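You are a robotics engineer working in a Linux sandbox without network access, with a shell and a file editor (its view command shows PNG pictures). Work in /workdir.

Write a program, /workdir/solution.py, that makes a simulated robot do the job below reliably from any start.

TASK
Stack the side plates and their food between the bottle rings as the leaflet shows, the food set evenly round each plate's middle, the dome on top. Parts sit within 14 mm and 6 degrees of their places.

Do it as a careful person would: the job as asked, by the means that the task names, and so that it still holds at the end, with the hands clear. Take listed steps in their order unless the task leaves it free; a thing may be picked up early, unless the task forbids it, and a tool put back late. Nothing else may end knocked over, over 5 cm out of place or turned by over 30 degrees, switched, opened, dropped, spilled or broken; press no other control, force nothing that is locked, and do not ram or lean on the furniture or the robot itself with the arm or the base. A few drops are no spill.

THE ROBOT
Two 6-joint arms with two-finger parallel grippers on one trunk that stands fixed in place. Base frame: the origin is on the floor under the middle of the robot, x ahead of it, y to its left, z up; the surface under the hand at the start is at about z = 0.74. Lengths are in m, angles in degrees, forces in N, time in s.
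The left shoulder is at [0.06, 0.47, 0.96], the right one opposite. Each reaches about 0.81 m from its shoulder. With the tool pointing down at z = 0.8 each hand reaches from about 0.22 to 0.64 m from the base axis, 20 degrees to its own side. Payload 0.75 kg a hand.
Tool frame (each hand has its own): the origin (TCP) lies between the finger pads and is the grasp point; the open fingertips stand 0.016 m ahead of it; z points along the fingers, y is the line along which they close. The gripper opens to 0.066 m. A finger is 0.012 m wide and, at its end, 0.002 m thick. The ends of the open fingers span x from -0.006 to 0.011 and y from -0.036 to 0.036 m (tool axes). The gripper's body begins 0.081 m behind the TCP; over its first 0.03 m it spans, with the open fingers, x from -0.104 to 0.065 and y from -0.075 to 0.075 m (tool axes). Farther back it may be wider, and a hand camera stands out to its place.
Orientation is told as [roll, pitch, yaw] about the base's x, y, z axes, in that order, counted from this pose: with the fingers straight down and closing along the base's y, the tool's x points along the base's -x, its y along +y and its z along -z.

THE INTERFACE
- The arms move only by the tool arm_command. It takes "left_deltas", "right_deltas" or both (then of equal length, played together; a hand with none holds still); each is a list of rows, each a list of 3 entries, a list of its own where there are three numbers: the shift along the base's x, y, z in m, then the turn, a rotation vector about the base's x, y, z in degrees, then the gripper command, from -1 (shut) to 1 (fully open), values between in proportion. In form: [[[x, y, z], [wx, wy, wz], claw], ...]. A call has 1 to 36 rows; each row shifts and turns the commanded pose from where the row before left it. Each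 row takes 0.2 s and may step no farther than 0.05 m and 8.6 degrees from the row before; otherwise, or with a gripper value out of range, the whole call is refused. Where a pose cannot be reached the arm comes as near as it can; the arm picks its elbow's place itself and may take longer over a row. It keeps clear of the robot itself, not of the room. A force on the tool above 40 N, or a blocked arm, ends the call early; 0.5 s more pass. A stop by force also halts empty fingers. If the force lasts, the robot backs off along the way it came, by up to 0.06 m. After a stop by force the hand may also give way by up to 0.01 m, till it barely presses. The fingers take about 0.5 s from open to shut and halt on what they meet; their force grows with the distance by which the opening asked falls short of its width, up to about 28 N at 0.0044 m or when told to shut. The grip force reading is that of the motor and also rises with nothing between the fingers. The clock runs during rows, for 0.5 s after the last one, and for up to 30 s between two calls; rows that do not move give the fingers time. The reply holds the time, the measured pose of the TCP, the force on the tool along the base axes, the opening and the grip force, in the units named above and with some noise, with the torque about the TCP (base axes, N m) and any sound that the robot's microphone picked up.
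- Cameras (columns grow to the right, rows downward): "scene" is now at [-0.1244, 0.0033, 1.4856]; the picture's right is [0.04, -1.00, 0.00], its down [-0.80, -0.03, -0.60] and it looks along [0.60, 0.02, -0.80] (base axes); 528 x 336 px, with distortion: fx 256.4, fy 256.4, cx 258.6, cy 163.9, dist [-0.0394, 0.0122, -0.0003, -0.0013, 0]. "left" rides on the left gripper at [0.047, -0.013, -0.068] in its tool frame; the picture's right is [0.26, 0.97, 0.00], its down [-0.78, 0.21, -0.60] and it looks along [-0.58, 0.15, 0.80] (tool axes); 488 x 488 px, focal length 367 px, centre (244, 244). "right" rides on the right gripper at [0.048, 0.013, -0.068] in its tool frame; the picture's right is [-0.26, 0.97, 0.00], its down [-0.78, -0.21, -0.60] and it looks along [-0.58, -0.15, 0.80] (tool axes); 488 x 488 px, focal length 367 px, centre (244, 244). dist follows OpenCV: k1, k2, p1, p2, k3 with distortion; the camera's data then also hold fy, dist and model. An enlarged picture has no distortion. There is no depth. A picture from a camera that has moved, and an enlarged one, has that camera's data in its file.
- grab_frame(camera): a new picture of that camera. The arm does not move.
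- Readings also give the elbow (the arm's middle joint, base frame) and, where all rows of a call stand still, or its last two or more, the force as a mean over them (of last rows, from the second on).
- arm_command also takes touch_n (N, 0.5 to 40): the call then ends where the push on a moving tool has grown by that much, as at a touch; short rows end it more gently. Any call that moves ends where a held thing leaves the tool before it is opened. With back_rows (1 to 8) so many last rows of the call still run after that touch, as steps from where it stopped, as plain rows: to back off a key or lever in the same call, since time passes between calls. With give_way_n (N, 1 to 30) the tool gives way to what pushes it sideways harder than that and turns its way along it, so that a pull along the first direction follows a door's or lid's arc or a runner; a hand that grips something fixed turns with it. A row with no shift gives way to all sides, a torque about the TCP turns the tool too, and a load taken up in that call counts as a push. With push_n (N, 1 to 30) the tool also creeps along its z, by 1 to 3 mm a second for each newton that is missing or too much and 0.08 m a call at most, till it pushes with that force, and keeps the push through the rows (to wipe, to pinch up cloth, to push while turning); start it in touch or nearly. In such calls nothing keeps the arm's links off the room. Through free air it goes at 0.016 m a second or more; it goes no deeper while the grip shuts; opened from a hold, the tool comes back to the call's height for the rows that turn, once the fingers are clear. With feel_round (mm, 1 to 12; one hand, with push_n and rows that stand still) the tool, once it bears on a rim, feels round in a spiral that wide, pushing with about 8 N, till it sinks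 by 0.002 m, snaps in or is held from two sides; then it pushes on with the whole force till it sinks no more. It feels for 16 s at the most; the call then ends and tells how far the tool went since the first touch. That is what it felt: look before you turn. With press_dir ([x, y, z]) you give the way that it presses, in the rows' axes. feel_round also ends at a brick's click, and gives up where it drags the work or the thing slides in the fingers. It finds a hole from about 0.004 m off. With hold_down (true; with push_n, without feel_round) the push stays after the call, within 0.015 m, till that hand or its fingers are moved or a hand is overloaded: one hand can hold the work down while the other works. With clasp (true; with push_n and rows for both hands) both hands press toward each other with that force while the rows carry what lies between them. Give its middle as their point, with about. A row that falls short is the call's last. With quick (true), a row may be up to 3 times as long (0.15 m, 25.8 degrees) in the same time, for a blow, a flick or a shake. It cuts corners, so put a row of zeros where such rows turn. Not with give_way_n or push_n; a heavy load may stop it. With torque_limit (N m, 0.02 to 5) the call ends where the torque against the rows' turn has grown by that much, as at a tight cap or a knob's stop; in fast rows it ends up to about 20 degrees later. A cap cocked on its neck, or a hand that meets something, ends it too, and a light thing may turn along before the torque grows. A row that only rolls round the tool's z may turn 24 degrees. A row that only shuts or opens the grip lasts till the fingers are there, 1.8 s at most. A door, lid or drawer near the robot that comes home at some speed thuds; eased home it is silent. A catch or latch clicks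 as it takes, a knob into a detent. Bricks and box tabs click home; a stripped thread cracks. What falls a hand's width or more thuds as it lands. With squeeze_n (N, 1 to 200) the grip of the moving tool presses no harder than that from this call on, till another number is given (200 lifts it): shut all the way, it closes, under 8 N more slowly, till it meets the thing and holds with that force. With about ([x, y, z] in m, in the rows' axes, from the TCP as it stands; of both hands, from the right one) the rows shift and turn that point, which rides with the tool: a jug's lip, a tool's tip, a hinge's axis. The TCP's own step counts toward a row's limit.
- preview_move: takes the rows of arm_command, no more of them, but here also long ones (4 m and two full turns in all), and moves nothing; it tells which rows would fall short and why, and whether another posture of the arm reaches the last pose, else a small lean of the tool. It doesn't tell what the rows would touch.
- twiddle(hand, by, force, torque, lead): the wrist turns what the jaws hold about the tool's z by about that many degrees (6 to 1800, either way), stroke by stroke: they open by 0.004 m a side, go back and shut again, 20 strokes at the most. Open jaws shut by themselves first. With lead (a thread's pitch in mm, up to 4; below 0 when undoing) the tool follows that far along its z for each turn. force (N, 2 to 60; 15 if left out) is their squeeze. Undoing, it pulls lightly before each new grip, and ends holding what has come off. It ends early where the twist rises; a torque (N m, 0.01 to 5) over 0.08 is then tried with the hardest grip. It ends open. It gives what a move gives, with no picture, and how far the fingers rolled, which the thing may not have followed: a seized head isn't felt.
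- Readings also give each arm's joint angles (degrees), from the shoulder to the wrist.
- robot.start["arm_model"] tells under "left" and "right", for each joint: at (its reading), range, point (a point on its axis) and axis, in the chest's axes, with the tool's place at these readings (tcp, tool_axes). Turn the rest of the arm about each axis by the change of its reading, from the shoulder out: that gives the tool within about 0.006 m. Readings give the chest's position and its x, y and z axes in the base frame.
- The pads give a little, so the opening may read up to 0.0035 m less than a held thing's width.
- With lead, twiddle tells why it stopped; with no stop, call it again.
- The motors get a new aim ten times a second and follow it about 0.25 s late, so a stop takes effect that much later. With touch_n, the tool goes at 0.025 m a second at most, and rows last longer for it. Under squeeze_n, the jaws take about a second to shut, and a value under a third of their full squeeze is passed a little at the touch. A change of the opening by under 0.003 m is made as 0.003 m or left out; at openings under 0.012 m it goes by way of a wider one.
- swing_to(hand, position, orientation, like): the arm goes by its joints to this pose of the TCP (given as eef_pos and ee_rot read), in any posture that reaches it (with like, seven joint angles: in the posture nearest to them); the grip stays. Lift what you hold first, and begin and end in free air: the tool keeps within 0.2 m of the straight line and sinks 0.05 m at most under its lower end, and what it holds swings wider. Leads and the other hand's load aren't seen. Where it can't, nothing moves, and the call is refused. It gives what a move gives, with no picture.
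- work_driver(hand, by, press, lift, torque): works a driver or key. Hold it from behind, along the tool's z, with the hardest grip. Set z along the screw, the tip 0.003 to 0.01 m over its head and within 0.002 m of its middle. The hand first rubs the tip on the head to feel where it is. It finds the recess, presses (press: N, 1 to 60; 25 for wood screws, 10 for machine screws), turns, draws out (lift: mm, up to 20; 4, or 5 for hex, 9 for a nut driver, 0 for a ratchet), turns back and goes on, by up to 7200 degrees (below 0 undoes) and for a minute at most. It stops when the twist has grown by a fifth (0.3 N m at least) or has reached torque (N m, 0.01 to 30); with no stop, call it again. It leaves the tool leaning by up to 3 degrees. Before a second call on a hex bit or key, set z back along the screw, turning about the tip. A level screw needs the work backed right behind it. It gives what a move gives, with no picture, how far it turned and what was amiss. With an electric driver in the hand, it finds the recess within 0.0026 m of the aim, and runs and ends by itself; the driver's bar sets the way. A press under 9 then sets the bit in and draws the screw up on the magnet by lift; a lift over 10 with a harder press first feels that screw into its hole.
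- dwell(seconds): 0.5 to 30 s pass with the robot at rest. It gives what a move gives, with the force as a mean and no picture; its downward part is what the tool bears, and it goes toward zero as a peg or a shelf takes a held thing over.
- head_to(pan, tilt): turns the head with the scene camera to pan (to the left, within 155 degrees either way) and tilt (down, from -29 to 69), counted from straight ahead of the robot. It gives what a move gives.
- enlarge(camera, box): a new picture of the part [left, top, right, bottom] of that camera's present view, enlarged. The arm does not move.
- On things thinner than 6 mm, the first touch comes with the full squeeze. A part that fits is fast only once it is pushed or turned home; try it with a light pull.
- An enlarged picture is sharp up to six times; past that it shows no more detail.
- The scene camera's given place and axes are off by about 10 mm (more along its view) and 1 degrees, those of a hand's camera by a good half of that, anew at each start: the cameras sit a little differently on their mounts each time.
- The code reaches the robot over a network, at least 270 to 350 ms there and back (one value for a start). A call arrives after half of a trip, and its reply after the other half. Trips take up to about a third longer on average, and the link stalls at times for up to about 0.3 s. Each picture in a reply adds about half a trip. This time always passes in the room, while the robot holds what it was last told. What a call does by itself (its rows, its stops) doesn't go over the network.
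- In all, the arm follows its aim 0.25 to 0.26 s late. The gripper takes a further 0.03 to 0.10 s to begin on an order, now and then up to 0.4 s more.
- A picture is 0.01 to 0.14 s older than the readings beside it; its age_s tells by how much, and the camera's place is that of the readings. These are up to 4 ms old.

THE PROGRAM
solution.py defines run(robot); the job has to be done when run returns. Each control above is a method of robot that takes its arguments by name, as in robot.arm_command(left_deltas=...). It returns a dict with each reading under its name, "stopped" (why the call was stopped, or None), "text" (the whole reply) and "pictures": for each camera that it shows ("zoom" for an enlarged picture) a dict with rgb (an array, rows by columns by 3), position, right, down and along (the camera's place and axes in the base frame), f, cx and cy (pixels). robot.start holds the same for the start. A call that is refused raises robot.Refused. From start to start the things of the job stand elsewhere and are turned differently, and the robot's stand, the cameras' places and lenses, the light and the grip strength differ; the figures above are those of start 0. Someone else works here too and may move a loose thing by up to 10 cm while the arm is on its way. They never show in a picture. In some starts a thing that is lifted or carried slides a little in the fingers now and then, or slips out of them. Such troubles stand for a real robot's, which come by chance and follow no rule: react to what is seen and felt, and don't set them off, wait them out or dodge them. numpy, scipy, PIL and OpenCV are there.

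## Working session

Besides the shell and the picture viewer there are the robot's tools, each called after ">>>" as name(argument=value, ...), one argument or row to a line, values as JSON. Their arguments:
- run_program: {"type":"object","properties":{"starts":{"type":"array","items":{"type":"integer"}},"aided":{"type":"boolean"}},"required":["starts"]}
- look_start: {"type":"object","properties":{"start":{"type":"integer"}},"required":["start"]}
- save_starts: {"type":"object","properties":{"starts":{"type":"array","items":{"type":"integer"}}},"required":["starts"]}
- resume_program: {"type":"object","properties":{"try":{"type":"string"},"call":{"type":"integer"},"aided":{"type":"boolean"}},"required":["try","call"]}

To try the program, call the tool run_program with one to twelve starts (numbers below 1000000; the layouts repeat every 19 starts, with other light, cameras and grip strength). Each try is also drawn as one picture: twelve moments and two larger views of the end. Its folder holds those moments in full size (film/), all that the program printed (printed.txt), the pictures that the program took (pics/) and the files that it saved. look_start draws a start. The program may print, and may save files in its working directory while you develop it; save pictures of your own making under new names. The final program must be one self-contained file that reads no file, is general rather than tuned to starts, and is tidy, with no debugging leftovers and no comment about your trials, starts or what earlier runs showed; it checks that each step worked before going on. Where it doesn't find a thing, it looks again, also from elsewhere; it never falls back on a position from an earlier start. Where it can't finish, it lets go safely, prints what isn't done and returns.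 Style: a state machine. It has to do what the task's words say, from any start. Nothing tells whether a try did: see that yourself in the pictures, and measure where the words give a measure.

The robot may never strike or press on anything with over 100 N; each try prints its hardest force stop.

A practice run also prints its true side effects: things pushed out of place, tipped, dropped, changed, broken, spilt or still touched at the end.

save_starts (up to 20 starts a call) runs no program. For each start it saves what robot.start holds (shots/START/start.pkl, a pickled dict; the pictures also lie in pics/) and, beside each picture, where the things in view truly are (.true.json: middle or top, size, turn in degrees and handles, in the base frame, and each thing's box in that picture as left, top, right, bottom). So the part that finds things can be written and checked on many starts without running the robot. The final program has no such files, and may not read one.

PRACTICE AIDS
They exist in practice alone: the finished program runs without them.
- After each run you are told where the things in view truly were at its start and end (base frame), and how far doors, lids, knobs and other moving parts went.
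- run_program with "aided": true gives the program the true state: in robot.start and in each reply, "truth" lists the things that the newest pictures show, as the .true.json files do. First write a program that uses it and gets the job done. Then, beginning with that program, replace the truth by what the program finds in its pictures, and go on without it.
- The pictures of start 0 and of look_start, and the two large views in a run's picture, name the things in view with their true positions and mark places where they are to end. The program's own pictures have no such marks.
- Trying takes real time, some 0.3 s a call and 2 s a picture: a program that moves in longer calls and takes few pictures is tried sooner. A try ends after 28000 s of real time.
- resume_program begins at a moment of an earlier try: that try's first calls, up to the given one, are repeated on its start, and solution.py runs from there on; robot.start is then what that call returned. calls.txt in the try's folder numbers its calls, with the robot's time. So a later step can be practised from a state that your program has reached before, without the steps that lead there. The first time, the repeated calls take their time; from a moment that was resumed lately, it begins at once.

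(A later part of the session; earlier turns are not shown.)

```bash
cd /workdir; cat src/p6* src/p7*
```

```text
# ---------------------------------------------------------------- moving and looking

class Mishap(Exception):
    """A step did not go as planned; the message says how."""


ROWS_PER_CALL = 36
BRISK, STEADY, SLOW = 0.028, 0.018, 0.008
PLAY_REVERSAL = 0.3 * DEG
HAND_SKIN = np.vstack([loft([block[0] * [1, 0.02, 1]] + block, 10 * MM) for block in GRIPPER_BODY])
FINGER_SKIN = np.vstack([loft(FINGERTIP, 3 * MM), loft(FINGER_ROOT, 7 * MM)])


def tool_skin(opening):
    return np.vstack([HAND_SKIN] + both_fingers(FINGER_SKIN, opening))


def raised(tools, height):
    tools = tools.copy()
    tools[..., 2, 3] += height
    return tools


def backed(tool, length):
    return tool @ pose(-length * Z)


def within_limits(joints):
    return ((joints > JOINT_LOW - 3 * DEG) & (joints < JOINT_HIGH + 3 * DEG)).all(-1)


def line(start, end):
    twist = twist_between(start, end)
    return np.array([nudged(start, share * twist) for share in np.linspace(0, 1, 9)])


def in_reach(arm, tools):
    """The tool poses, drawn toward the shoulder as far as the arm needs to reach them."""
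    wrist = tools[:, :3, 3] - WRIST_TO_TCP * tools[:, :3, 2] - arm.shoulder
    most = np.sqrt(np.maximum(0.599 ** 2 - wrist[:, 2] ** 2, 0.01))
    excess = np.maximum(np.linalg.norm(wrist[:, :2], axis=1) - most, 0)
    tools = tools.copy()
    tools[:, :2, 3] -= unit(wrist[:, :2]) * excess[:, None]
    return tools


def swing(arm, goal, bulge):
    """Tool poses from here to the goal, round the shoulder, tipping the tool no more than needed."""
    start, share = arm.tool, np.linspace(0, 1, 41)
    change = arm.joints_for(goal) - arm.joints
    spin = change[0] - change[5]
    whole = goal[:3, :3] @ start[:3, :3].T
    spin += wrapped(np.arctan2(whole[1, 0] - whole[0, 1], whole[0, 0] + whole[1, 1]) - spin)
    tip = Rotation.from_matrix(rotation(-spin * Z) @ whole).as_rotvec()
    wrists = np.array([backed(tool, WRIST_TO_TCP)[:3, 3] - arm.shoulder for tool in (start, goal)])
    radius, bearing, height = (np.interp(share, [0, 1], ends) for ends in (
        np.hypot(wrists[:, 0], wrists[:, 1]), np.arctan2(wrists[:, 1], wrists[:, 0]), wrists[:, 2]))
    radius += bulge * np.sin(np.pi * share)
    wrists = arm.shoulder + np.c_[radius * np.cos(bearing), radius * np.sin(bearing), height]
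    return np.array([backed(pose(wrist, rotation(s * spin * Z) @ rotation(s * tip) @ start[:3, :3]),
                            -WRIST_TO_TCP) for wrist, s in zip(wrists, share)])


def route(arm, goal, ground, skin, margins=(24 * MM, 12 * MM, 4 * MM)):
    """A low path to the goal on which these points of the tool's frame clear the ground."""
    for margin in margins:
        options = []
        for bulge in (0, -0.06, 0.06, -0.13):
            level = swing(arm, goal, bulge)
            run = np.r_[0, np.cumsum(np.linalg.norm(np.diff(level[:, :3, 3], axis=0), axis=1) + 2 * MM)]
            tools, lift = in_reach(arm, level), np.zeros(len(level))
            for _ in range(3):
                need = lift + max(margin, 15 * MM) - ground.gap(apply(tools, skin), margin)
                lift = np.maximum(lift, (need - 0.8 * np.abs(run[:, None] - run)).max(1))
                tools = in_reach(arm, raised(level, np.minimum(lift, 0.3)))
            path = np.vstack([line(arm.tool, tools[0]), tools, line(tools[-1], goal)])
            joints = arm.joints_for(path)
            if (lift.max() < 0.3 and within_limits(joints[9:]).all()
                    and np.abs(np.diff(joints, axis=0)).max() < 30 * DEG):
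                options.append((lift.mean() + 0.2 * abs(bulge), path))
        if options:
            return min(options, key=lambda option: option[0])[1]
    raise Mishap(f'the {arm.name} hand has no clear path')


class Body:
    """The robot's controls, in terms of true poses."""

    def __init__(self, robot):
        self.robot = robot
        self.head = Head()
        self.arms = [Arm('left', 1), Arm('right', -1)]
        self.overview = None
        self.calibrated = False
        self.read(robot.start)
        for arm in self.arms:
            arm.aim = arm.reading(arm.joints)
            arm.mount = inverse(arm.aim) @ camera_pose(robot.start['pictures'][arm.name])

    def read(self, reply):
        for arm in self.arms:
            axes = Rotation.from_euler('xyz', reply[arm.name + '_ee_rot'], degrees=True)
            rounded = np.delete(reply[arm.name + '_joint angles'], 2) * DEG
            arm.joints = rounded * [-arm.side, 1, 1, -arm.side, 1, -arm.side]
            arm.refine(pose(reply[arm.name + '_eef_pos'], axes.as_matrix() @ DOWN))
            arm.opening = reply[arm.name + '_width']
        return reply

    def send(self, arm, aims, **options):
        """Commands these poses row by row, and then a row of rest."""
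        rows = []
        for aim in aims:
            twist = twist_between(arm.aim, aim)
            count = 1 + int(max(np.linalg.norm(twist[:3]) / 0.045, np.linalg.norm(twist[3:]) / (8 * DEG)))
            rows += [[(twist[:3] / count).tolist(), (twist[3:] / count / DEG).tolist(), arm.claw]] * count
            arm.aim = aim
        rows.append([[0, 0, 0], [0, 0, 0], arm.claw])
        for part in np.array_split(np.arange(len(rows)), -(-len(rows) // ROWS_PER_CALL)):
            deltas = {arm.name + '_deltas': [rows[index] for index in part]}
            reply = self.read(self.robot.arm_command(**deltas, **options))
            if reply['stopped']:
                arm.aim, arm.play, arm.in_step = arm.reading(arm.joints), np.zeros(6), False
                raise Mishap(reply['stopped'])

    def take_step(self, arm):
        """Sets the commanded pose outright: the rows only tell how it changes. For free air."""
        joints = arm.joints * [-arm.side, 1, 1, -arm.side, 1, -arm.side]
        arm.aim, arm.play, arm.sag = arm.reading(arm.joints), np.zeros(6), np.zeros(6)
        angles = Rotation.from_matrix(arm.aim[:3, :3] @ DOWN).as_euler('xyz', degrees=True)
        self.read(self.robot.swing_to(hand=arm.name, position=arm.aim[:3, 3].tolist(),
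                                      orientation=angles.tolist(),
                                      like=np.insert(joints / DEG, 2, 0).tolist()))
        arm.in_step = True

    def follow(self, arm, tools, pace, free=True):
        """Moves through true tool poses, making up for the joints' play and sag.

        `pace` is the longest step of a row. The sag is learnt anew from moves that end `free`.
        """
        path = np.vstack([arm.joints, arm.joints_for(tools)[1:]])
        if not np.isfinite(path).all():
            raise Mishap(f'a pose is out of the {arm.name} hand\'s reach')
        steps = np.maximum(np.linalg.norm(np.diff(tools[:, :3, 3], axis=0), axis=1) / pace,
                           np.abs(np.diff(path, axis=0)).max(1) / (4 * pace))
        run = np.r_[0, np.cumsum(steps + 1e-6)]
        share = np.linspace(0, 1, int(1.5 * run[-1]) + 2)
        path = np.column_stack([np.interp(share ** 2 * (3 - 2 * share) * run[-1], run, joint)
                                for joint in path.T])
        commands = []
        for before, joints in zip(path[:-1], path[1:]):
            arm.play = np.clip(arm.play + 2 * (joints - before) / PLAY_REVERSAL, -1, 1)
            commands.append(joints + arm.sag + arm.play * JOINT_PLAY)
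        self.send(arm, [arm.reading(joints) for joints in commands])
        if free:
            arm.sag = np.clip(arm.sag + path[-1] - arm.joints, -4 * DEG, 4 * DEG)

    def slide(self, arm, goal, pace=SLOW, free=True):
        self.follow(arm, line(arm.tool, goal), pace, free)

    def travel(self, arm, goal, ground, load=np.zeros((0, 3)), pace=BRISK, **options):
        """Goes to a pose over the ground; `load` holds the points of a thing in the tool's frame."""
        skin = np.vstack([tool_skin(arm.opening), load])
        self.follow(arm, route(arm, goal, ground, skin, **options), pace)

    def settle(self, arm, goal, tolerance):
        """Closes in on a pose in free air."""
        for attempt in range(5):
            if deviation(arm.tool, goal) > tolerance * (1 + attempt / 5):
                self.slide(arm, goal)

    def descend(self, arm, goal):
        """Goes down to a pose among things, without bearing hard on one that it may meet."""
        sag, pressed = arm.sag, 0.0
        for attempt in range(5):
            self.slide(arm, goal)
            short = arm.tool[2, 3] - goal[2, 3]
            pressed += short
            if pressed > 7 * MM:
                arm.sag = sag
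                if short > 7 * MM:
                    raise Mishap(f'something is in the way of the {arm.name} hand')
                return
            if deviation(arm.tool, goal) < 1.2 * MM * (1 + attempt / 4):
                return

    def grip(self, arm, opening, **options):
        arm.claw = float(np.clip(2 * opening / FULL_OPENING - 1, -1, 1))
        self.send(arm, [arm.aim], **options)

    def hide_arms(self, view, margin):
        for arm in self.arms:
            for block in arm.blocks()[4:8] if arm is view.rig else arm.blocks():
                view.cover(view.clear, block, 0, margin)
        return view

    def hand_view(self, arm, margin=3):
        picture = self.robot.grab_frame(camera=arm.name)['pictures'][arm.name]
        arm.refine(camera_pose(picture) @ inverse(arm.mount))
        return self.hide_arms(View(picture, arm, arm.joints), margin)

    def enlarged(self, box):
        reply = self.robot.enlarge(camera='scene', box=[int(edge) for edge in box])
        return reply['pictures']['zoom']

    def face_table(self, pan, tilt_down):
        """Turns the head, and takes a picture of all that it sees."""
        self.robot.head_to(pan=pan, tilt=tilt_down)
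        rows, columns = self.robot.start['pictures']['scene']['rgb'].shape[:2]
        self.overview = self.enlarged([0, 0, columns, rows])

    def scene_picture(self, points):
        """An enlarged picture of the scene camera round these points."""
        whole = View(self.overview, self.head)
        size = np.array(whole.clear.shape[::-1])
        pixels = whole.project(points)
        low, high = pixels.min(0).clip(0, size), pixels.max(0).clip(0, size)
        half = min(0.5, max(1 / 12, ((high - low + 16) / size).max() / 2)) * size
        middle = np.clip((low + high) / 2, half, size - half)
        return self.enlarged(np.r_[middle - half, middle + half])

    def scene_view(self, points):
        return self.hide_arms(View(self.scene_picture(points), self.head), 3)


# ---------------------------------------------------------------- calibration

LANDMARKS = PLATES + [RING, DOME]
VIEW_SLACK = np.r_[[0.5 * MM] * 3, [0.07 * DEG] * 3]
ROUGH_SLACK = np.r_[[2 * MM] * 3, [0.3 * DEG] * 3]


def looking_at(arm, point, distance_off, axes):
    """The tool pose with these axes at which the hand's camera looks at the point."""
    return pose(point - axes @ (arm.mount @ [0, 0, distance_off, 1])[:3], axes)


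def lookouts(arm, points, ground, count):
    """Safe tool poses, at assorted turns and leans, that each look at one of these points."""
    draw = np.random.default_rng(count)
    tools = np.array([
        looking_at(arm, points[draw.integers(len(points))], draw.uniform(0.24, 0.4),
                   rotation(np.r_[draw.uniform(-30, 30, 2), 0] * DEG)
                   @ rotation(draw.uniform(-np.pi, np.pi) * Z) @ DOWN) for _ in range(count)])
    joints = arm.joints_for(tools)
    room = np.minimum(joints - JOINT_LOW, JOINT_HIGH - joints).min(1)
    tools = tools[(room > 10 * DEG) & (tools[:, 0, 3] > 0.25) & (tools[:, 1, 3] * arm.side > -0.1)]
    return tools[ground.gap(apply(tools, tool_skin(FULL_OPENING)[::3]), 0.07) > 0.06]


def telling_poses(arm, tools, count):
    """Of these poses, those that together tell most about the arm, in an order of short moves."""
    joints = arm.joints_for(tools)
    gains = []
    for angles in joints:
        slope = arm.slope(angles, arm.mount)
        camera = (arm.tool_at(angles) @ arm.mount)[:3, 3]
        slope = np.linalg.solve(twist_about(camera), slope) / VIEW_SLACK[:, None]
        gains.append(slope.T @ slope)
    known, chosen = np.diag(Arm.SPREAD ** -2.0), []
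    for _ in range(min(count, len(tools))):
        worth = np.linalg.slogdet(known + np.array(gains))[1]
        worth[chosen] = -np.inf
        chosen.append(worth.argmax())
        known = known + gains[chosen[-1]]
    return tools[sorted(chosen, key=lambda index: joints[index, 5] - joints[index, 0])]


def align(view, things, reach):
    """Finds a hand camera's pose from the things in its picture; gives those that fit there."""
    near = [thing for thing in things if view.sees(thing.skin(20)).mean() > 0.15]
    if not near:
        return []
    axes = view.camera[:3, :3].T
    shifts = square_grid(reach, 2.5 * MM, axes[0], axes[1])
    guesses = []
    for roll, ahead in itertools.product(span(6 * DEG, 2 * DEG), (-0.015, 0, 0.015)):
        view.offset = np.r_[ahead * axes[2], roll * axes[2]]
        view.refresh()
        scores = sweep(view, [(thing.shape, thing.pose) for thing in near], shifts, 5 * MM)
        guesses.append((scores.max(), view.offset - np.r_[shifts[scores.argmax()], 0, 0, 0]))
    view.offset = max(guesses, key=lambda guess: guess[0])[1]
    view.refresh()
    adjust([(view, thing) for thing in near], {view: np.r_[[0.03] * 3, [0.1] * 3]}, 6 * MM)
    return [thing for thing in near if agreement([view], thing)[0] > 0.45]


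def finger_view(arm, views):
    """A view in the tool's frame, in which only the open fingers stay dark."""
    view = copy.copy(views[0])
    view.rgb = np.percentile([other.rgb for other in views], 75, axis=0).astype(np.uint8)
    view.clear = np.ones_like(view.clear)
    view.told, view.joints, view.offset, view.cache = arm.mount, None, np.zeros(6), {}
    view.refresh()
    return view


def calibrate_arm(body, arm, things, ground):
    """Looks at the large things from many sides; gives the (view, thing) pairs that fit."""
    landmarks = [thing for thing in things if thing.shape in LANDMARKS]
    tools = lookouts(arm, [thing.centre for thing in landmarks], ground, 2500)
    pairs, views = [], []
    for tool in telling_poses(arm, tools, 10):
        body.travel(arm, tool, ground, margins=(0.06, 0.04))
        view = body.hand_view(arm, 12)
        seen = align(view, landmarks, 0.09 if len(views) < 3 else 0.04)
        if seen:
            views.append(view)
            pairs += [(view, thing) for thing in seen]
            adjust(pairs, {arm: Arm.SPREAD, **dict.fromkeys(views, 2 * ROUGH_SLACK)}, 3 * MM)
        view.cache.clear()
    pairs = [(view, thing) for view, thing in pairs if agreement([view], thing)[0] > 0.45]
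    if len({view for view, _ in pairs}) < 6:
        arm.offset = np.zeros(18)
        raise Mishap(f'too few pictures of the {arm.name} hand fit the things on the table')
    fingers, tips = finger_view(arm, views), Thing(FINGERS, np.eye(4))
    adjust([(fingers, tips)], {fingers: np.r_[[6 * MM] * 3, [0.2 * DEG] * 3]}, 8 * MM)
    return pairs + [(fingers, tips)]


def adjust_all(body, pairs):
    """Fits both arms, the scene camera and the things to all the pictures at once."""
    rigs = {body.head: Head.SPREAD, **dict.fromkeys(body.arms, Arm.SPREAD)}
    things = {thing: LEVEL for _, thing in pairs if thing.shape is not FINGERS}
    views = [view for view, _ in pairs if view.rig is not body.head]
    for slack, widest in ((ROUGH_SLACK, 4 * MM), (VIEW_SLACK, 2 * MM)):
        adjust(pairs, {**rigs, **things, **dict.fromkeys(views, slack)}, widest)
```

```bash
cd /workdir; cat src/p8*
```

```text
# ---------------------------------------------------------------- planning grasps

PAD = np.array([2.6, 0, 7.7]) * MM
LEANS = (0, 12, -12, 23, -23, 33, -33)
PICK_SPARES = {16 * MM: 0.0, 10 * MM: 1.0}
RELEASE_SPARES = {12 * MM: 0.0, 8 * MM: 0.3, 5 * MM: 1.0}
RELAY_COST = 2.5
SEATED = np.r_[0.4 * MM, 0.3 * MM, 0.3 * MM, 0.2 * DEG, 0.5 * DEG, 0.4 * DEG]
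SLIDING = np.r_[2 * MM, 0.3 * MM, 2 * MM, 0.2 * DEG, 4 * DEG, 0.6 * DEG]


class Handling:
    """How a kind of thing is held: tool poses in its frame, and the turns that leave it alike.

    A grip is (fingertips' middle in mm, yaw of the closing line from y, roll, width in mm, cost).
    """

    def __init__(self, grips, squeeze, pace, turns, rolls=(0,), leans=LEANS):
        holds, widths, costs = [], [], []
        for (tips, yaw, roll, width, cost), lean, flip in itertools.product(grips, leans, (0, np.pi)):
            lean *= DEG
            upright = pose(np.array(tips) * MM, rotation(yaw * DEG * Z) @ DOWN) @ turn(roll * DEG * X)
            pad = backed(upright, 8 * MM * np.cos(lean) + 6 * MM * abs(np.sin(lean)))
            holds.append(pad @ turn(lean * Y) @ turn(flip * Z) @ pose(-PAD))
            widths.append(width * MM)
            costs.append(cost + (lean / (30 * DEG)) ** 2)
        self.holds, self.widths, self.costs = np.array(holds), np.array(widths), np.array(costs)
        self.squeeze, self.pace = squeeze, pace
        alike = list(itertools.product(np.arange(turns) * 2 * np.pi / turns, np.array(rolls) * DEG))
        self.alike = np.array([turn(yaw * Z) @ turn(roll * X) for yaw, roll in alike])
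        self.alike_costs = np.array([(roll / (30 * DEG)) ** 2 for _, roll in alike])


HANDLING = {
    **dict.fromkeys(PLATES, Handling([((0, 88.5, -1.5), 0, 25, 4, 0)], 200, STEADY, 36, leans=(0,))),
    RING: Handling([((0, 64.3, 6), 0, 0, 2, 0)], 200, BRISK, 4),
    DOME: Handling([((0, 0, 37), yaw, 0, 41, 0) for yaw in range(0, 90, 15)], 14, STEADY, 4),
    APPLE: Handling([((0, -0.5, -9), 0, 6, 28, 0)], 6, BRISK, 1),
    BROWNIE: Handling([((0, 0, z), yaw, 0, width, cost) for yaw, width in ((90, 45), (0, 34))
                       for z, cost in ((-6, 0), (0, 1))], 3.5, BRISK, 2),
    PEPPER: Handling([((6, 0, z), 0, 0, 27, cost) for z, cost in ((-6.5, 0), (-2.5, 1.5))],
                     6, BRISK, 1, rolls=(0, 15, -15, 30, -30)),
}


@dataclass
class Transfer:
    """One thing's way from where it lies to a goal, in one hand."""
    cost: float
    arm: Arm
    thing: Thing
    start: np.ndarray
    hold: np.ndarray
    width: float
    opening: float
    goal: np.ndarray
    rescues: int = 0

    def is_held(self):
        return 0.6 * self.width - 0.3 * MM < self.arm.opening < self.width + 7 * MM

    def load(self):
        """Points of the held thing in the tool's frame."""
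        return apply(inverse(self.hold), self.thing.shape.skin[::3])


def fit_in_hand(shape, tool, hold, squash, views):
    """The pose of a held thing: near that of its hold, unless it has plainly slid in the fingers.

    `squash` is the share of its width that the thing keeps in the grip.
    """
    pad, gripped = tool @ pose(PAD), pose(-PAD) @ inverse(hold)
    squeezed = inverse(gripped) @ np.diag([1, squash, 1, 1]) @ gripped
    best = fitted(shape, pad @ gripped @ squeezed, views, SEATED, 4 * MM, pad)
    bar = best.score + 0.1
    for along, down, swing in itertools.product((0, -0.008, 0.008), (0, 0.008), (0, -15, 15)):
        if bar < 0.9:
            start = pad @ pose(along * X + down * Z) @ turn(swing * DEG * Y) @ gripped @ squeezed
            fit = fitted(shape, start, views, SLIDING, 5 * MM, pad)
            if fit.score > max(bar, SURE[shape]):
                best, bar = fit, fit.score
    return best.pose @ inverse(squeezed)


def strain(arm, tools):
    """How awkward each tool pose, and the way off it, is for the arm; infinite out of reach."""
    cost = (np.arccos(np.clip(-tools[:, 2, 2], -1, 1)) / (30 * DEG)) ** 2
    for poses in (tools, raised(tools, 0.04), backed(tools, 0.05)):
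        joints = arm.joints_for(poses)
        room = np.minimum(joints - JOINT_LOW, JOINT_HIGH - joints)
        cost += np.where(room > 0, np.exp(-np.abs(room) / (8 * DEG)), np.inf).sum(1)
    return cost


def crowding(tools, openings, ground):
    """How closely the hand is hemmed in at each pose and opening; infinite where it collides."""
    hand = apply(tools, HAND_SKIN)
    outward = tools[:, None, :3, 1] * openings[:, None, None] / 2
    fingers = np.hstack([apply(tools, FINGER_SKIN * [1, side, 1]) + side * outward for side in (1, -1)])
    cost = np.zeros(len(tools))
    for margin, price in ((0, np.inf), (2 * MM, 3.0), (4 * MM, 1.0), (8 * MM, 0.4)):
        gap = np.minimum(ground.gap(fingers, margin), ground.gap(hand, 12 * MM + 3 * margin) - 5 * MM)
        cost[gap < 0] += price
    return cost


def rate_holds(arm, shape, frame, ground, spares, holds=None, widths=None):
    """For each hold on a thing at this pose: its least cost, the thing's pose and the opening."""
    handling = HANDLING[shape]
    if holds is None:
        holds, widths = handling.holds, handling.widths
    frames = frame @ handling.alike
    tools = (frames[:, None] @ holds).reshape(-1, 4, 4)
    cost = strain(arm, tools) + np.repeat(handling.alike_costs, len(holds))
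    cost += 0.1 * np.nan_to_num(np.abs(arm.joints_for(tools) - arm.joints).max(1))
    openings = np.minimum(np.add.outer(list(spares), np.tile(widths, len(frames))), FULL_OPENING)
    cost = np.add.outer(list(spares.values()), cost)
    for row, opening in zip(cost, openings):
        reached = np.isfinite(row)
        row[reached] += crowding(tools[reached], opening[reached], ground)
    cost, openings = cost.reshape(-1, len(holds)), openings.reshape(-1, len(holds))
    best, each = cost.argmin(0), np.arange(len(holds))
    return cost[best, each], frames[best % len(frames)], openings[best, each]


def plan_transfer(arm, thing, goal, ground, picks=None):
    """The best way for this arm to take the thing straight to the goal."""
    handling = HANDLING[thing.shape]
    cost, starts, openings = picks or rate_holds(arm, thing.shape, thing.pose, ground, PICK_SPARES)
    cost = cost + handling.costs + rate_holds(arm, thing.shape, goal, ground, RELEASE_SPARES)[0]
    best = cost.argmin()
    return Transfer(cost[best], arm, thing, starts[best], handling.holds[best],
                    handling.widths[best], openings[best], goal)


def room_on_table(ground):
    """For each cell of the map, how far the bare table reaches round it."""
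    bare = (np.abs(ground.grown[0] - TABLE_Z) < MM).astype(np.uint8)
    near_edge = cv2.dilate((ground.grown[0] == FLOOR).astype(np.uint8), np.ones((35, 35), np.uint8))
    return cv2.distanceTransform(bare & (1 - near_edge), cv2.DIST_L2, 5) * CELL


def free_spots(shape, ground, site, shoulders, count):
    """Poses on the bare table, clear of the stack's site, that are near to these shoulders."""
    places = cell_centres()[::4, ::4]
    room = room_on_table(ground)[::4, ::4] - shape.radius
    room = np.minimum(room, np.linalg.norm(places - site, axis=-1) - 0.13 - shape.radius)
    cost = 0.7 * np.maximum(0.035 - room, 0) + np.max(
        [np.abs(np.linalg.norm(places - shoulder[:2], axis=-1) - 0.45) for shoulder in shoulders], 0)
    cost[room < 8 * MM] = np.inf
    spots = []
    while len(spots) < count and np.isfinite(cost.min()):
        spots.append(places[np.unravel_index(cost.argmin(), cost.shape)])
        cost[np.linalg.norm(places - spots[-1], axis=-1) < 0.04] = np.inf
    return [level_pose(shape, spot, yaw, TABLE_Z) for spot in spots
            for yaw in turns_of(shape, 45 * DEG if shape in FOOD else 30 * DEG)]


def plan_move(arms, thing, goal, ground, site):
    """The best first transfer toward the goal: straight, or by way of a free spot on the table.

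    Without a goal the thing is only set aside.
    """
    shape = thing.shape
    picks = {arm: rate_holds(arm, shape, thing.pose, ground, PICK_SPARES) for arm in arms}
    plans = []
    if goal is not None:
        plans = [plan_transfer(arm, thing, goal, ground, picks[arm]) for arm in arms]
        ends = {arm: HANDLING[shape].costs + rate_holds(arm, shape, goal, ground, RELEASE_SPARES)[0]
                for arm in arms}
    for first, second in itertools.product(arms, arms):
        last_leg = 0 if goal is None else RELAY_COST + ends[second].min()
        least = (picks[first][0] + HANDLING[shape].costs).min() + last_leg
        if least >= min([plan.cost for plan in plans] + [np.inf]) or goal is None and first is not second:
            continue
        for spot in free_spots(shape, ground, site, [first.shoulder, second.shoulder], 6):
            plans.append(plan_transfer(first, thing, spot, ground, picks[first]))
            if goal is not None and np.isfinite(plans[-1].cost):
                onward = rate_holds(second, shape, spot, ground, PICK_SPARES)[0] + ends[second]
                plans[-1].cost += RELAY_COST + onward.min()
    return min((plan for plan in plans if np.isfinite(plan.cost)), key=lambda plan: plan.cost,
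               default=None)


def choose_site(arms, things, table):
    """Where to build: well within one arm's reach, with room all round, and near the food."""
    places = cell_centres()[::4, ::4]
    others = [thing for thing in things if thing.shape is not NAVY]
    food = np.array([thing.centre[:2] for thing in things if thing.shape in FOOD])
    room = room_on_table(table.bearing(others))[::4, ::4] - NAVY.radius
    wall = cv2.distanceTransform((table.grown[0] < WALL).astype(np.uint8), cv2.DIST_L2, 5)[::4, ::4] * CELL
    to_food = np.linalg.norm(places[..., None, :] - food, axis=-1)
    reach = np.min([np.linalg.norm(places - arm.shoulder[:2], axis=-1) for arm in arms], 0)
    cost = (to_food.mean(-1) + (np.maximum(0.06 - room, 0) / 0.04) ** 2
            + (np.maximum(0.19 - wall, 0) / 0.05) ** 2
            + (np.maximum(0.23 - to_food.min(-1), 0) / 0.05) ** 2
            + (np.maximum(np.abs(reach - 0.44) - 0.04, 0) / 0.05) ** 2)
    cost[(room < 8 * MM) | (reach > 0.56)] = np.inf
    if not np.isfinite(cost.min()):
        return next(thing.centre[:2] for thing in things if thing.shape is NAVY)
    return places[np.unravel_index(cost.argmin(), cost.shape)]
```

```bash
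cd /workdir; cat src/p9* src/dev.py
```

```text
# ---------------------------------------------------------------- the job

RING_HEIGHT = 0.06
STOREY = PLATE_FLOOR + RING_HEIGHT
PLACE_TOLERANCE, TURN_TOLERANCE = 14 * MM, 6 * DEG
MOST_MOVES, MOST_TRIES, MOST_SEARCHES, MOST_MISHAPS = 70, 12, 4, 25
HOVER = 0.05
DROPS = {0: 0.0, 2 * MM: 2.0, 4 * MM: 5.0, 7 * MM: 9.0}


@dataclass(eq=False)
class Place:
    """A place in the leaflet's stack: `radius` and `bearing` count from its plate's middle."""
    shape: Shape
    storey: int
    radius: float = 0.0
    bearing: float = 0.0
    yaw: float = 0.0
    tries: int = 0
    filled: bool = False

    def goal(self, middle):
        support = TABLE_Z + self.storey * STOREY + PLATE_FLOOR * (self.shape not in PLATES)
        spot = middle[:2] + self.radius * np.array([np.cos(self.bearing), np.sin(self.bearing)])
        return level_pose(self.shape, spot, self.yaw, support)

    def misfit(self, thing, goal):
        """How far a thing is off this place, as a share of what the task allows."""
        off = distance(thing, Thing(self.shape, goal)) / PLACE_TOLERANCE
        turned = tilt(thing.pose) if self.shape is not PEPPER else 0
        if self.shape.symmetry:
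            period = 2 * np.pi / self.shape.symmetry
            turned = np.hypot(turned, wrapped(heading(thing.pose) - self.yaw, period))
        return off / 2 if self.shape is NAVY and not turned else max(off, turned / TURN_TOLERANCE)

    def allowance(self):
        """The misfit that is let pass: little at first, more where setting it right fails."""
        return 0.9 if self.filled else min(0.4 + 0.1 * self.tries, 0.85)


def leaflet():
    def round_the_middle(shape, storey, radius, bearings, yaw):
        return [Place(shape, storey, radius, bearing * DEG, (bearing + yaw) * DEG)
                for bearing in bearings]

    return [Place(NAVY, 0), *round_the_middle(APPLE, 0, 0.030, (330, 90, 210), 90), Place(RING, 0),
            Place(BLUE, 1), *round_the_middle(BROWNIE, 1, 0.023, (0, 180), 90), Place(RING, 1),
            Place(PATTERNED, 2), *round_the_middle(PEPPER, 2, 0.021, (0, 180), -90), Place(DOME, 2)]


class State(enum.Enum):
    START = enum.auto()
    CALIBRATE = enum.auto()
    SURVEY = enum.auto()
    DECIDE = enum.auto()
    SEARCH = enum.auto()
    APPROACH = enum.auto()
    GRIP = enum.auto()
    LIFT = enum.auto()
    CARRY = enum.auto()
    SET_DOWN = enum.auto()
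    CHECK = enum.auto()
    RECOVER = enum.auto()
    FINISH = enum.auto()
    DONE = enum.auto()


class Job:
    """The state machine. Each state is the method of its name, and gives the next state."""

    def __init__(self, robot):
        self.body = Body(robot)
        self.scene = Scene()
        self.places = leaflet()
        self.site = None
        self.move = None
        self.holding = False
        self.moves = self.searches = self.mishaps = 0
        self.trouble = None

    def run(self):
        state = State.START
        while state is not State.DONE:
            try:
                state = getattr(self, state.name.lower())()
            except (Mishap, self.body.robot.Refused) as mishap:
                print(f'{state.name.lower()}: {mishap}')
                self.mishaps += 1
                self.trouble = mishap
                state = State.DONE if state is State.FINISH else State.RECOVER

    # ---- shared steps

    def ground(self):
        if self.scene.table is None:
            return Ground(np.full(MAP_SHAPE, TABLE_Z + 0.11, np.float32))
        return self.scene.ground(self.move.thing if self.holding else None)

    def park(self):
        for arm in self.body.arms:
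            rest = pose([0.29, 0.36 * arm.side, 1.16], DOWN)
            if deviation(arm.tool, rest) > 0.04:
                self.body.travel(arm, rest, self.ground(), margins=(0.05, 0.024, 0.012, 0.004))
            if not arm.in_step:
                self.body.take_step(arm)
            if arm.claw < 1:
                self.body.grip(arm, FULL_OPENING)

    def table_view(self):
        tiles = [square_grid(0.25, 0.25, 1.15 * X, 0.9 * Y) + [0.53, y, TABLE_Z]
                 for y in (0.52, -0.52, 0)]
        if self.site is not None:
            tiles.append(circle(0.1, TABLE_Z) + np.r_[self.site, 0])
            tiles[-1][::2, 2] += 2.5 * STOREY
        pictures = [self.body.overview] + [self.body.scene_picture(tile) for tile in tiles]
        return self.body.hide_arms(top_view(pictures, self.body.head), 4)

    def first_look(self):
        """Forgets all, and finds the table and the things anew."""
        view = self.table_view()
        self.scene = Scene()
        self.scene.table = map_table(view)
        self.scene.discover(view)
        self.scene.table = map_table(view, self.scene.things)
        return view

    def close_views(self, frame):
        """Views of the moved thing at this pose, from its hand's camera and from the head."""
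        points = apply(frame, self.move.thing.shape.skin[::9])
        return [self.body.hand_view(self.move.arm), self.body.scene_view(points)]

    def measure_hold(self):
        """Checks that the thing is still in the hand, and finds how it lies there."""
        move, shape = self.move, self.move.thing.shape
        views = self.close_views(move.arm.tool @ inverse(move.hold))
        if not move.is_held():
            raise Mishap(f'the {shape.name} is no longer between the fingers')
        squash = move.arm.opening + MM / 2 if shape is BROWNIE else move.width
        move.thing.place(fit_in_hand(shape, move.arm.tool, move.hold, squash / move.width, views))
        move.hold = inverse(move.thing.pose) @ move.arm.tool

    def release_plan(self, goal):
        """The cost, tool pose and opening with which the thing, as it is held, is let go there."""
        move, ground, plans = self.move, self.ground(), []
        for drop, price in DROPS.items():
            cost, frames, openings = rate_holds(move.arm, move.thing.shape, raised(goal, drop), ground,
                                                RELEASE_SPARES, move.hold[None], [move.width])
            plans.append((cost[0] + price, frames[0] @ move.hold, openings[0]))
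        return min(plans, key=lambda plan: plan[0])

    # ---- states

    def start(self):
        self.park()
        self.body.face_table(0, 48)
        return State.CALIBRATE

    def calibrate(self):
        view = self.first_look()
        landmarks = [thing for thing in self.scene.things if thing.shape in LANDMARKS]
        if len(landmarks) < 3:
            raise Mishap('too few things show on the table')
        for thing in landmarks:
            thing.place(level_pose(thing.shape, thing.centre, heading(thing.pose), TABLE_Z))
        pairs = [(view, thing) for thing in landmarks]
        adjust(pairs, {self.body.head: Head.SPREAD, **dict.fromkeys(landmarks, LEVEL)}, 8 * MM)
        for arm in self.body.arms:
            pairs += calibrate_arm(self.body, arm, landmarks, self.ground())
            self.park()
        adjust_all(self.body, pairs)
        self.body.calibrated = True
        self.first_look()
        return State.DECIDE

    def survey(self):
        self.park()
        self.scene.update(self.table_view())
        return State.DECIDE

    def next_place(self):
        """The first place that is not filled, its goal pose, and the things set before it."""
        stacked, middle = [], self.site
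        for place in self.places:
            goal = place.goal(self.site if place.shape in PLATES else middle)
            fitting = [thing for thing in self.scene.of(place.shape) if thing not in stacked
                       and place.misfit(thing, goal) < place.allowance()]
            place.filled = bool(fitting)
            if not fitting:
                return place, goal, stacked
            stacked.append(fitting[0])
            if place.shape in PLATES:
                middle = fitting[0].centre
            if place.shape is NAVY:
                self.site = middle[:2]
        return None, None, stacked

    def decide(self):
        scene, arms = self.scene, self.body.arms
        self.move = None
        if any(scene.missing(shape) for shape in STOCK if shape is not BOARD):
            return State.SEARCH
        if not self.places[0].filled:
            self.site = choose_site(arms, scene.things, scene.table)
        place, goal, stacked = self.next_place()
        if place is None:
            return State.FINISH
        if self.moves == MOST_MOVES or place.tries == MOST_TRIES:
            self.trouble = f'the {place.shape.name} does not stay in its place'
            return State.FINISH
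        loose = [thing for thing in scene.things if thing not in stacked + scene.of(BOARD)]
        strays = [thing for thing in loose if thing.centre[2] - thing.shape.rest > TABLE_Z + 3 * MM
                  and np.linalg.norm(thing.centre[:2] - self.site) < NAVY.radius]
        strays.sort(key=lambda thing: (-thing.skin()[:, 2].max().round(2),
                                       -distance(thing, Thing(place.shape, goal))))
        wanted = [thing for thing in loose if thing.shape is place.shape]
        in_the_way = sorted((thing for thing in loose if thing not in wanted),
                            key=lambda thing: min(distance(thing, other) for other in wanted))
        choices = [[(thing, goal) for thing in wanted], [(in_the_way[0], None)] if in_the_way else []]
        if strays:
            choices = [[(strays[0], goal if strays[0] in wanted else None)]]
        for choice in choices:
            plans = [plan_move(arms, thing, target, scene.ground(thing), self.site)
                     for thing, target in choice]
            if any(plans):
                self.move = min(filter(None, plans), key=lambda plan: plan.cost)
                self.moves += 1
                place.tries += 1
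                return State.APPROACH
        self.trouble = f'no hand can bring the {place.shape.name} to its place'
        return State.FINISH

    def search(self):
        """Looks for what is missing with the hands' cameras, and then again with the head's."""
        scene = self.scene
        self.searches += 1
        if self.searches > MOST_SEARCHES:
            names = [shape.name for shape in STOCK if scene.missing(shape)]
            self.trouble = 'not found: ' + ', '.join(names)
            return State.FINISH
        for arm in self.body.arms:
            for x, y in itertools.product((0.36, 0.58), (0.1, 0.35, 0.6)):
                tools = lookouts(arm, [np.array([x, y * arm.side, TABLE_Z])], self.ground(),
                                 200 + self.searches)
                if len(tools) and any(scene.missing(shape) for shape in STOCK):
                    steepest = tools[(tools @ arm.mount)[:, 2, 2].argmin()]
                    self.body.travel(arm, steepest, self.ground(), margins=(0.06, 0.04))
                    scene.discover(self.body.hand_view(arm))
            self.park()
        scene.mirages.clear()
        return State.SURVEY

    def approach(self):
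        """Hovers over the thing and looks, till it lies where the grasp was planned for."""
        body, scene, arm, thing = self.body, self.scene, self.move.arm, self.move.thing
        for _ in range(4):
            hover = backed(self.move.start @ self.move.hold, HOVER)
            body.travel(arm, hover, scene.ground())
            body.settle(arm, hover, 3 * MM)
            before = thing.pose
            if not scene.measure(thing, self.close_views(before)):
                scene.things.remove(thing)
                scene.mirages = [thing] if thing.shape in FOOD else []
                raise Mishap(f'the {thing.shape.name} is not where it was seen')
            change = twist_between(before, thing.pose)
            self.move.start = thing.pose @ inverse(before) @ self.move.start
            if np.linalg.norm(change[:3]) < 4 * MM and np.linalg.norm(change[3:]) < 6 * DEG:
                return State.GRIP
            self.move = plan_transfer(arm, thing, self.move.goal, scene.ground(thing))
            if not np.isfinite(self.move.cost):
                break
        raise Mishap(f'there is no sure grasp on the {thing.shape.name}')

    def grip(self):
        body, move, arm = self.body, self.move, self.move.arm
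        grasp = move.start @ move.hold
        body.grip(arm, move.opening)
        body.settle(arm, backed(grasp, 0.035), 2 * MM)
        body.descend(arm, grasp)
        move.hold = inverse(move.start) @ arm.tool
        body.grip(arm, 0, squeeze_n=HANDLING[move.thing.shape].squeeze)
        if not move.is_held():
            raise Mishap(f'the fingers did not close on the {move.thing.shape.name}')
        move.width = max(move.width, arm.opening)
        self.holding = True
        return State.LIFT

    def lift(self):
        arm = self.move.arm
        self.body.slide(arm, raised(arm.tool, 0.03))
        self.measure_hold()
        return State.CARRY

    def carry(self):
        """Brings the thing over its goal, and looks there how it lies in the hand."""
        body, move, arm = self.body, self.move, self.move.arm
        for _ in range(4):
            cost, tool, _ = self.release_plan(move.goal)
            if not np.isfinite(cost):
                break
            hover = raised(tool, 0.035)
            body.travel(arm, hover, self.ground(), move.load(), HANDLING[move.thing.shape].pace)
            body.settle(arm, hover, 2.5 * MM)
            self.measure_hold()
            cost, corrected, _ = self.release_plan(move.goal)
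            change = twist_between(tool, corrected)
            if np.isfinite(cost) and np.abs(change / np.r_[[6 * MM] * 3, [5 * DEG] * 3]).max() < 1:
                return State.SET_DOWN
        raise Mishap(f'the {move.thing.shape.name} cannot be set down as it is held')

    def set_down(self):
        body, move, arm = self.body, self.move, self.move.arm
        _, tool, opening = self.release_plan(move.goal)
        body.settle(arm, raised(tool, 0.028), 2.5 * MM)
        body.descend(arm, raised(tool, 5 * MM))
        body.slide(arm, raised(tool, -1.5 * MM), free=False)
        body.grip(arm, opening)
        self.holding = False
        move.thing.place(arm.tool @ inverse(move.hold))
        body.slide(arm, backed(arm.tool, HOVER), free=False)
        return State.CHECK

    def check(self):
        """Measures where the thing, and all that lies by it, has come to rest."""
        move = self.move
        self.body.grip(move.arm, FULL_OPENING)
        views = self.close_views(move.thing.pose)
        for thing in self.scene.exposed():
            beside = distance(thing, move.thing) < 0.08 and agreement(views[:1], thing)[1] > 0.8
            if thing is move.thing or beside:
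                self.scene.measure(thing, views)
        return State.SURVEY

    def recover(self):
        """Gets the hand clear; what it still holds goes down on the nearest free spot."""
        if self.mishaps > MOST_MISHAPS:
            return State.FINISH
        if self.holding and not self.move.is_held():
            self.holding = False
            self.scene.things.remove(self.move.thing)
        if self.holding:
            return self.rescue()
        self.let_go()
        return State.SURVEY if self.body.calibrated else State.START

    def rescue(self):
        move = self.move
        move.rescues += 1
        if move.rescues < 3:
            self.body.slide(move.arm, raised(move.arm.tool, 0.01), free=False)
            self.measure_hold()
            spots = free_spots(move.thing.shape, self.ground(), self.site, [move.arm.shoulder], 6)
            move.goal = min(spots + [move.start], key=lambda spot: self.release_plan(spot)[0])
            return State.CARRY
        self.let_go()
        return State.SURVEY

    def let_go(self):
        """Opens the hand, as low down as it can be, and draws it back."""
        move, self.move = self.move, None
        if move is None:
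            return
        arm = move.arm
        if self.holding:
            self.holding = False
            points = np.vstack([move.load(), tool_skin(arm.opening)])
            drop = self.scene.ground(move.thing).gap(apply(arm.tool, points), 2 * MM) - 3 * MM
            self.body.slide(arm, raised(arm.tool, -max(drop, 0)), free=False)
        self.body.grip(arm, max(arm.opening, move.width + 12 * MM))
        self.body.slide(arm, backed(arm.tool, HOVER), free=False)

    def finish(self):
        left = [place.shape.name for place in self.places if not place.filled]
        if left:
            print(f'Not done ({self.trouble}). Still to be stacked: {", ".join(left)}.')
        else:
            print('The stack is complete.')
        self.let_go()
        self.park()
        return State.DONE


def run(robot):
    Job(robot).run()


# ================================================================ DEV OVERLAY (not part of the program)
import pickle,time as _time,traceback,zlib
np.set_printoptions(precision=1,suppress=True,linewidth=200)
_NAMES={'navy':NAVY,'pale blue':BLUE,'patterned':PATTERNED,'ring':RING,'dome':DOME,'apple':APPLE,'brownie':BROWNIE,'pepper':PEPPER,'board':BOARD}
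def _shape(name):
    for k,v in _NAMES.items():
        if k in name: return v
class _Log:
    def __init__(s,r): s.r=r; s.start=r.start; s.Refused=r.Refused; s.replies=[s.strip(r.start,'start',{})]; s.truth=r.start.get('truth') or []; s.last=r.start
    def strip(s,rep,name,kw):
        d={k:v for k,v in rep.items() if k not in('pictures','arm_model')}; d['call']=name; d['kw']=kw
        d['pictures']={c:{k:v for k,v in p.items() if k!='rgb'} for c,p in (rep.get('pictures') or {}).items()}
        return d
    def __getattr__(s,name):
        def f(**kw):
            rep=getattr(s.r,name)(**kw); s.replies.append(s.strip(rep,name,kw))
            for p in (rep.get('pictures') or {}).values(): p['n']=len(s.replies)
            if rep.get('truth'): s.truth=rep['truth']
            if 'time' in rep and 'left_width' in rep: s.last=rep
            return rep
        return f
def _err(log,t):
    c=[u for u in log.truth if _shape(u['name']) is t.shape]
    if not c: return t.shape.name[:4]+' -'
    u=min(c,key=lambda u:np.linalg.norm(u['centre']-t.centre)); e=(t.centre-u['centre'])/MM
    y=wrapped(heading(t.pose)-u['yaw']*DEG,2*np.pi/t.shape.symmetry)/DEG if t.shape.symmetry else 0
    return '%s(%.0f %.0f %.0f y%.0f t%.0f/%d)'%(t.shape.name[:4],*e,y,tilt(t.pose)/DEG,u['tilt'])
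def _snap(j,name,tables):
    b=j.body; T=j.scene.things; m=j.move; tb=j.scene.table
    if tb is not None and id(tb) not in tables: tables[id(tb)]=zlib.compress(tb.grown[0].tobytes()); j.keep.append(tb)
    return copy.deepcopy(dict(state=name,call=len(b.robot.replies),arms=[vars(a) for a in b.arms],head=b.head.offset,calibrated=b.calibrated,
        overview=b.overview and b.overview['n'],things=[(t.shape.name,t.pose) for t in T],table=tb and id(tb),site=j.site,holding=j.holding,
        places=[(p.tries,p.filled) for p in j.places],truth=b.robot.truth,
        move=m and {**vars(m),'arm':b.arms.index(m.arm),'thing':T.index(m.thing) if m.thing in T else (m.thing.shape.name,m.thing.pose)}))
_fitted=fitted; _SC=[]
def run(robot):
    log=_Log(robot); j=Job(log); j.keep=[]; snaps=[]; tables={}; t0=_time.time()
    def save(): pickle.dump(dict(replies=log.replies,snaps=snaps,tables=tables),open('log.pkl','wb'))
    def wrap(name):
        f=getattr(j,name)
        def g():
            snaps.append(_snap(j,name,tables)); k=len(snaps)-1; n0=len(log.replies); c0=_time.process_time(); m0=j.move
            try: return f()
            finally:
                m=j.move or m0; s='%3d c%-3d %-8s'%(k,n0-1,name)
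                if name in('calibrate','survey','search'):
                    E=[_err(log,t) for t in j.scene.things]; s+=' n=%d '%len(E)+' '.join(e for e in E if name=='calibrate' or '-'==e[-1] and 0 or e[-1]!='-' and max(abs(float(x.lstrip('y'))) for x in e.split('(')[1].split()[:4])>3)
                    if name=='calibrate':
                        for a in j.body.arms: s+='\n   %s %s'%(a.name,a.offset/np.r_[[DEG]*6,[MM]*3,[DEG]*3,[MM]*3,[DEG]*3])
                        s+='\n   head %s'%(j.body.head.offset/np.r_[[MM]*3,[DEG]*3])
                elif name=='decide':
                    if j.move: s+=' %s %s cost %.1f w%.0f/%.0f to %s'%(m.arm.name,m.thing.shape.name,m.cost,m.width/MM,m.opening/MM,(m.goal[:3,3]*100).round(1))
                elif m:
                    s+=' %s open %.1f'%(_err(log,m.thing),m.arm.opening/MM)
                    if name in('set_down','check'):
                        s+=' goal-err '+_err(log,Thing(m.thing.shape,m.goal))
                    if name in('grip','set_down','lift','carry'): s+=' F%s'%np.array(log.last[m.arm.name+'_ft_force']).round()
                print(s,'[%.0fs]'%(_time.process_time()-c0),flush=True)
                if name in('survey','calibrate','recover'): save()
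        setattr(j,name,g)
    for st in State:
        if st is not State.DONE: wrap(st.name.lower())
    try: j.run()
    except Exception: traceback.print_exc()
    save(); print('moves',j.moves,'mishaps',j.mishaps,'calls',len(log.replies),'sim',log.last.get('time'),'real %.0f'%(_time.time()-t0))
```

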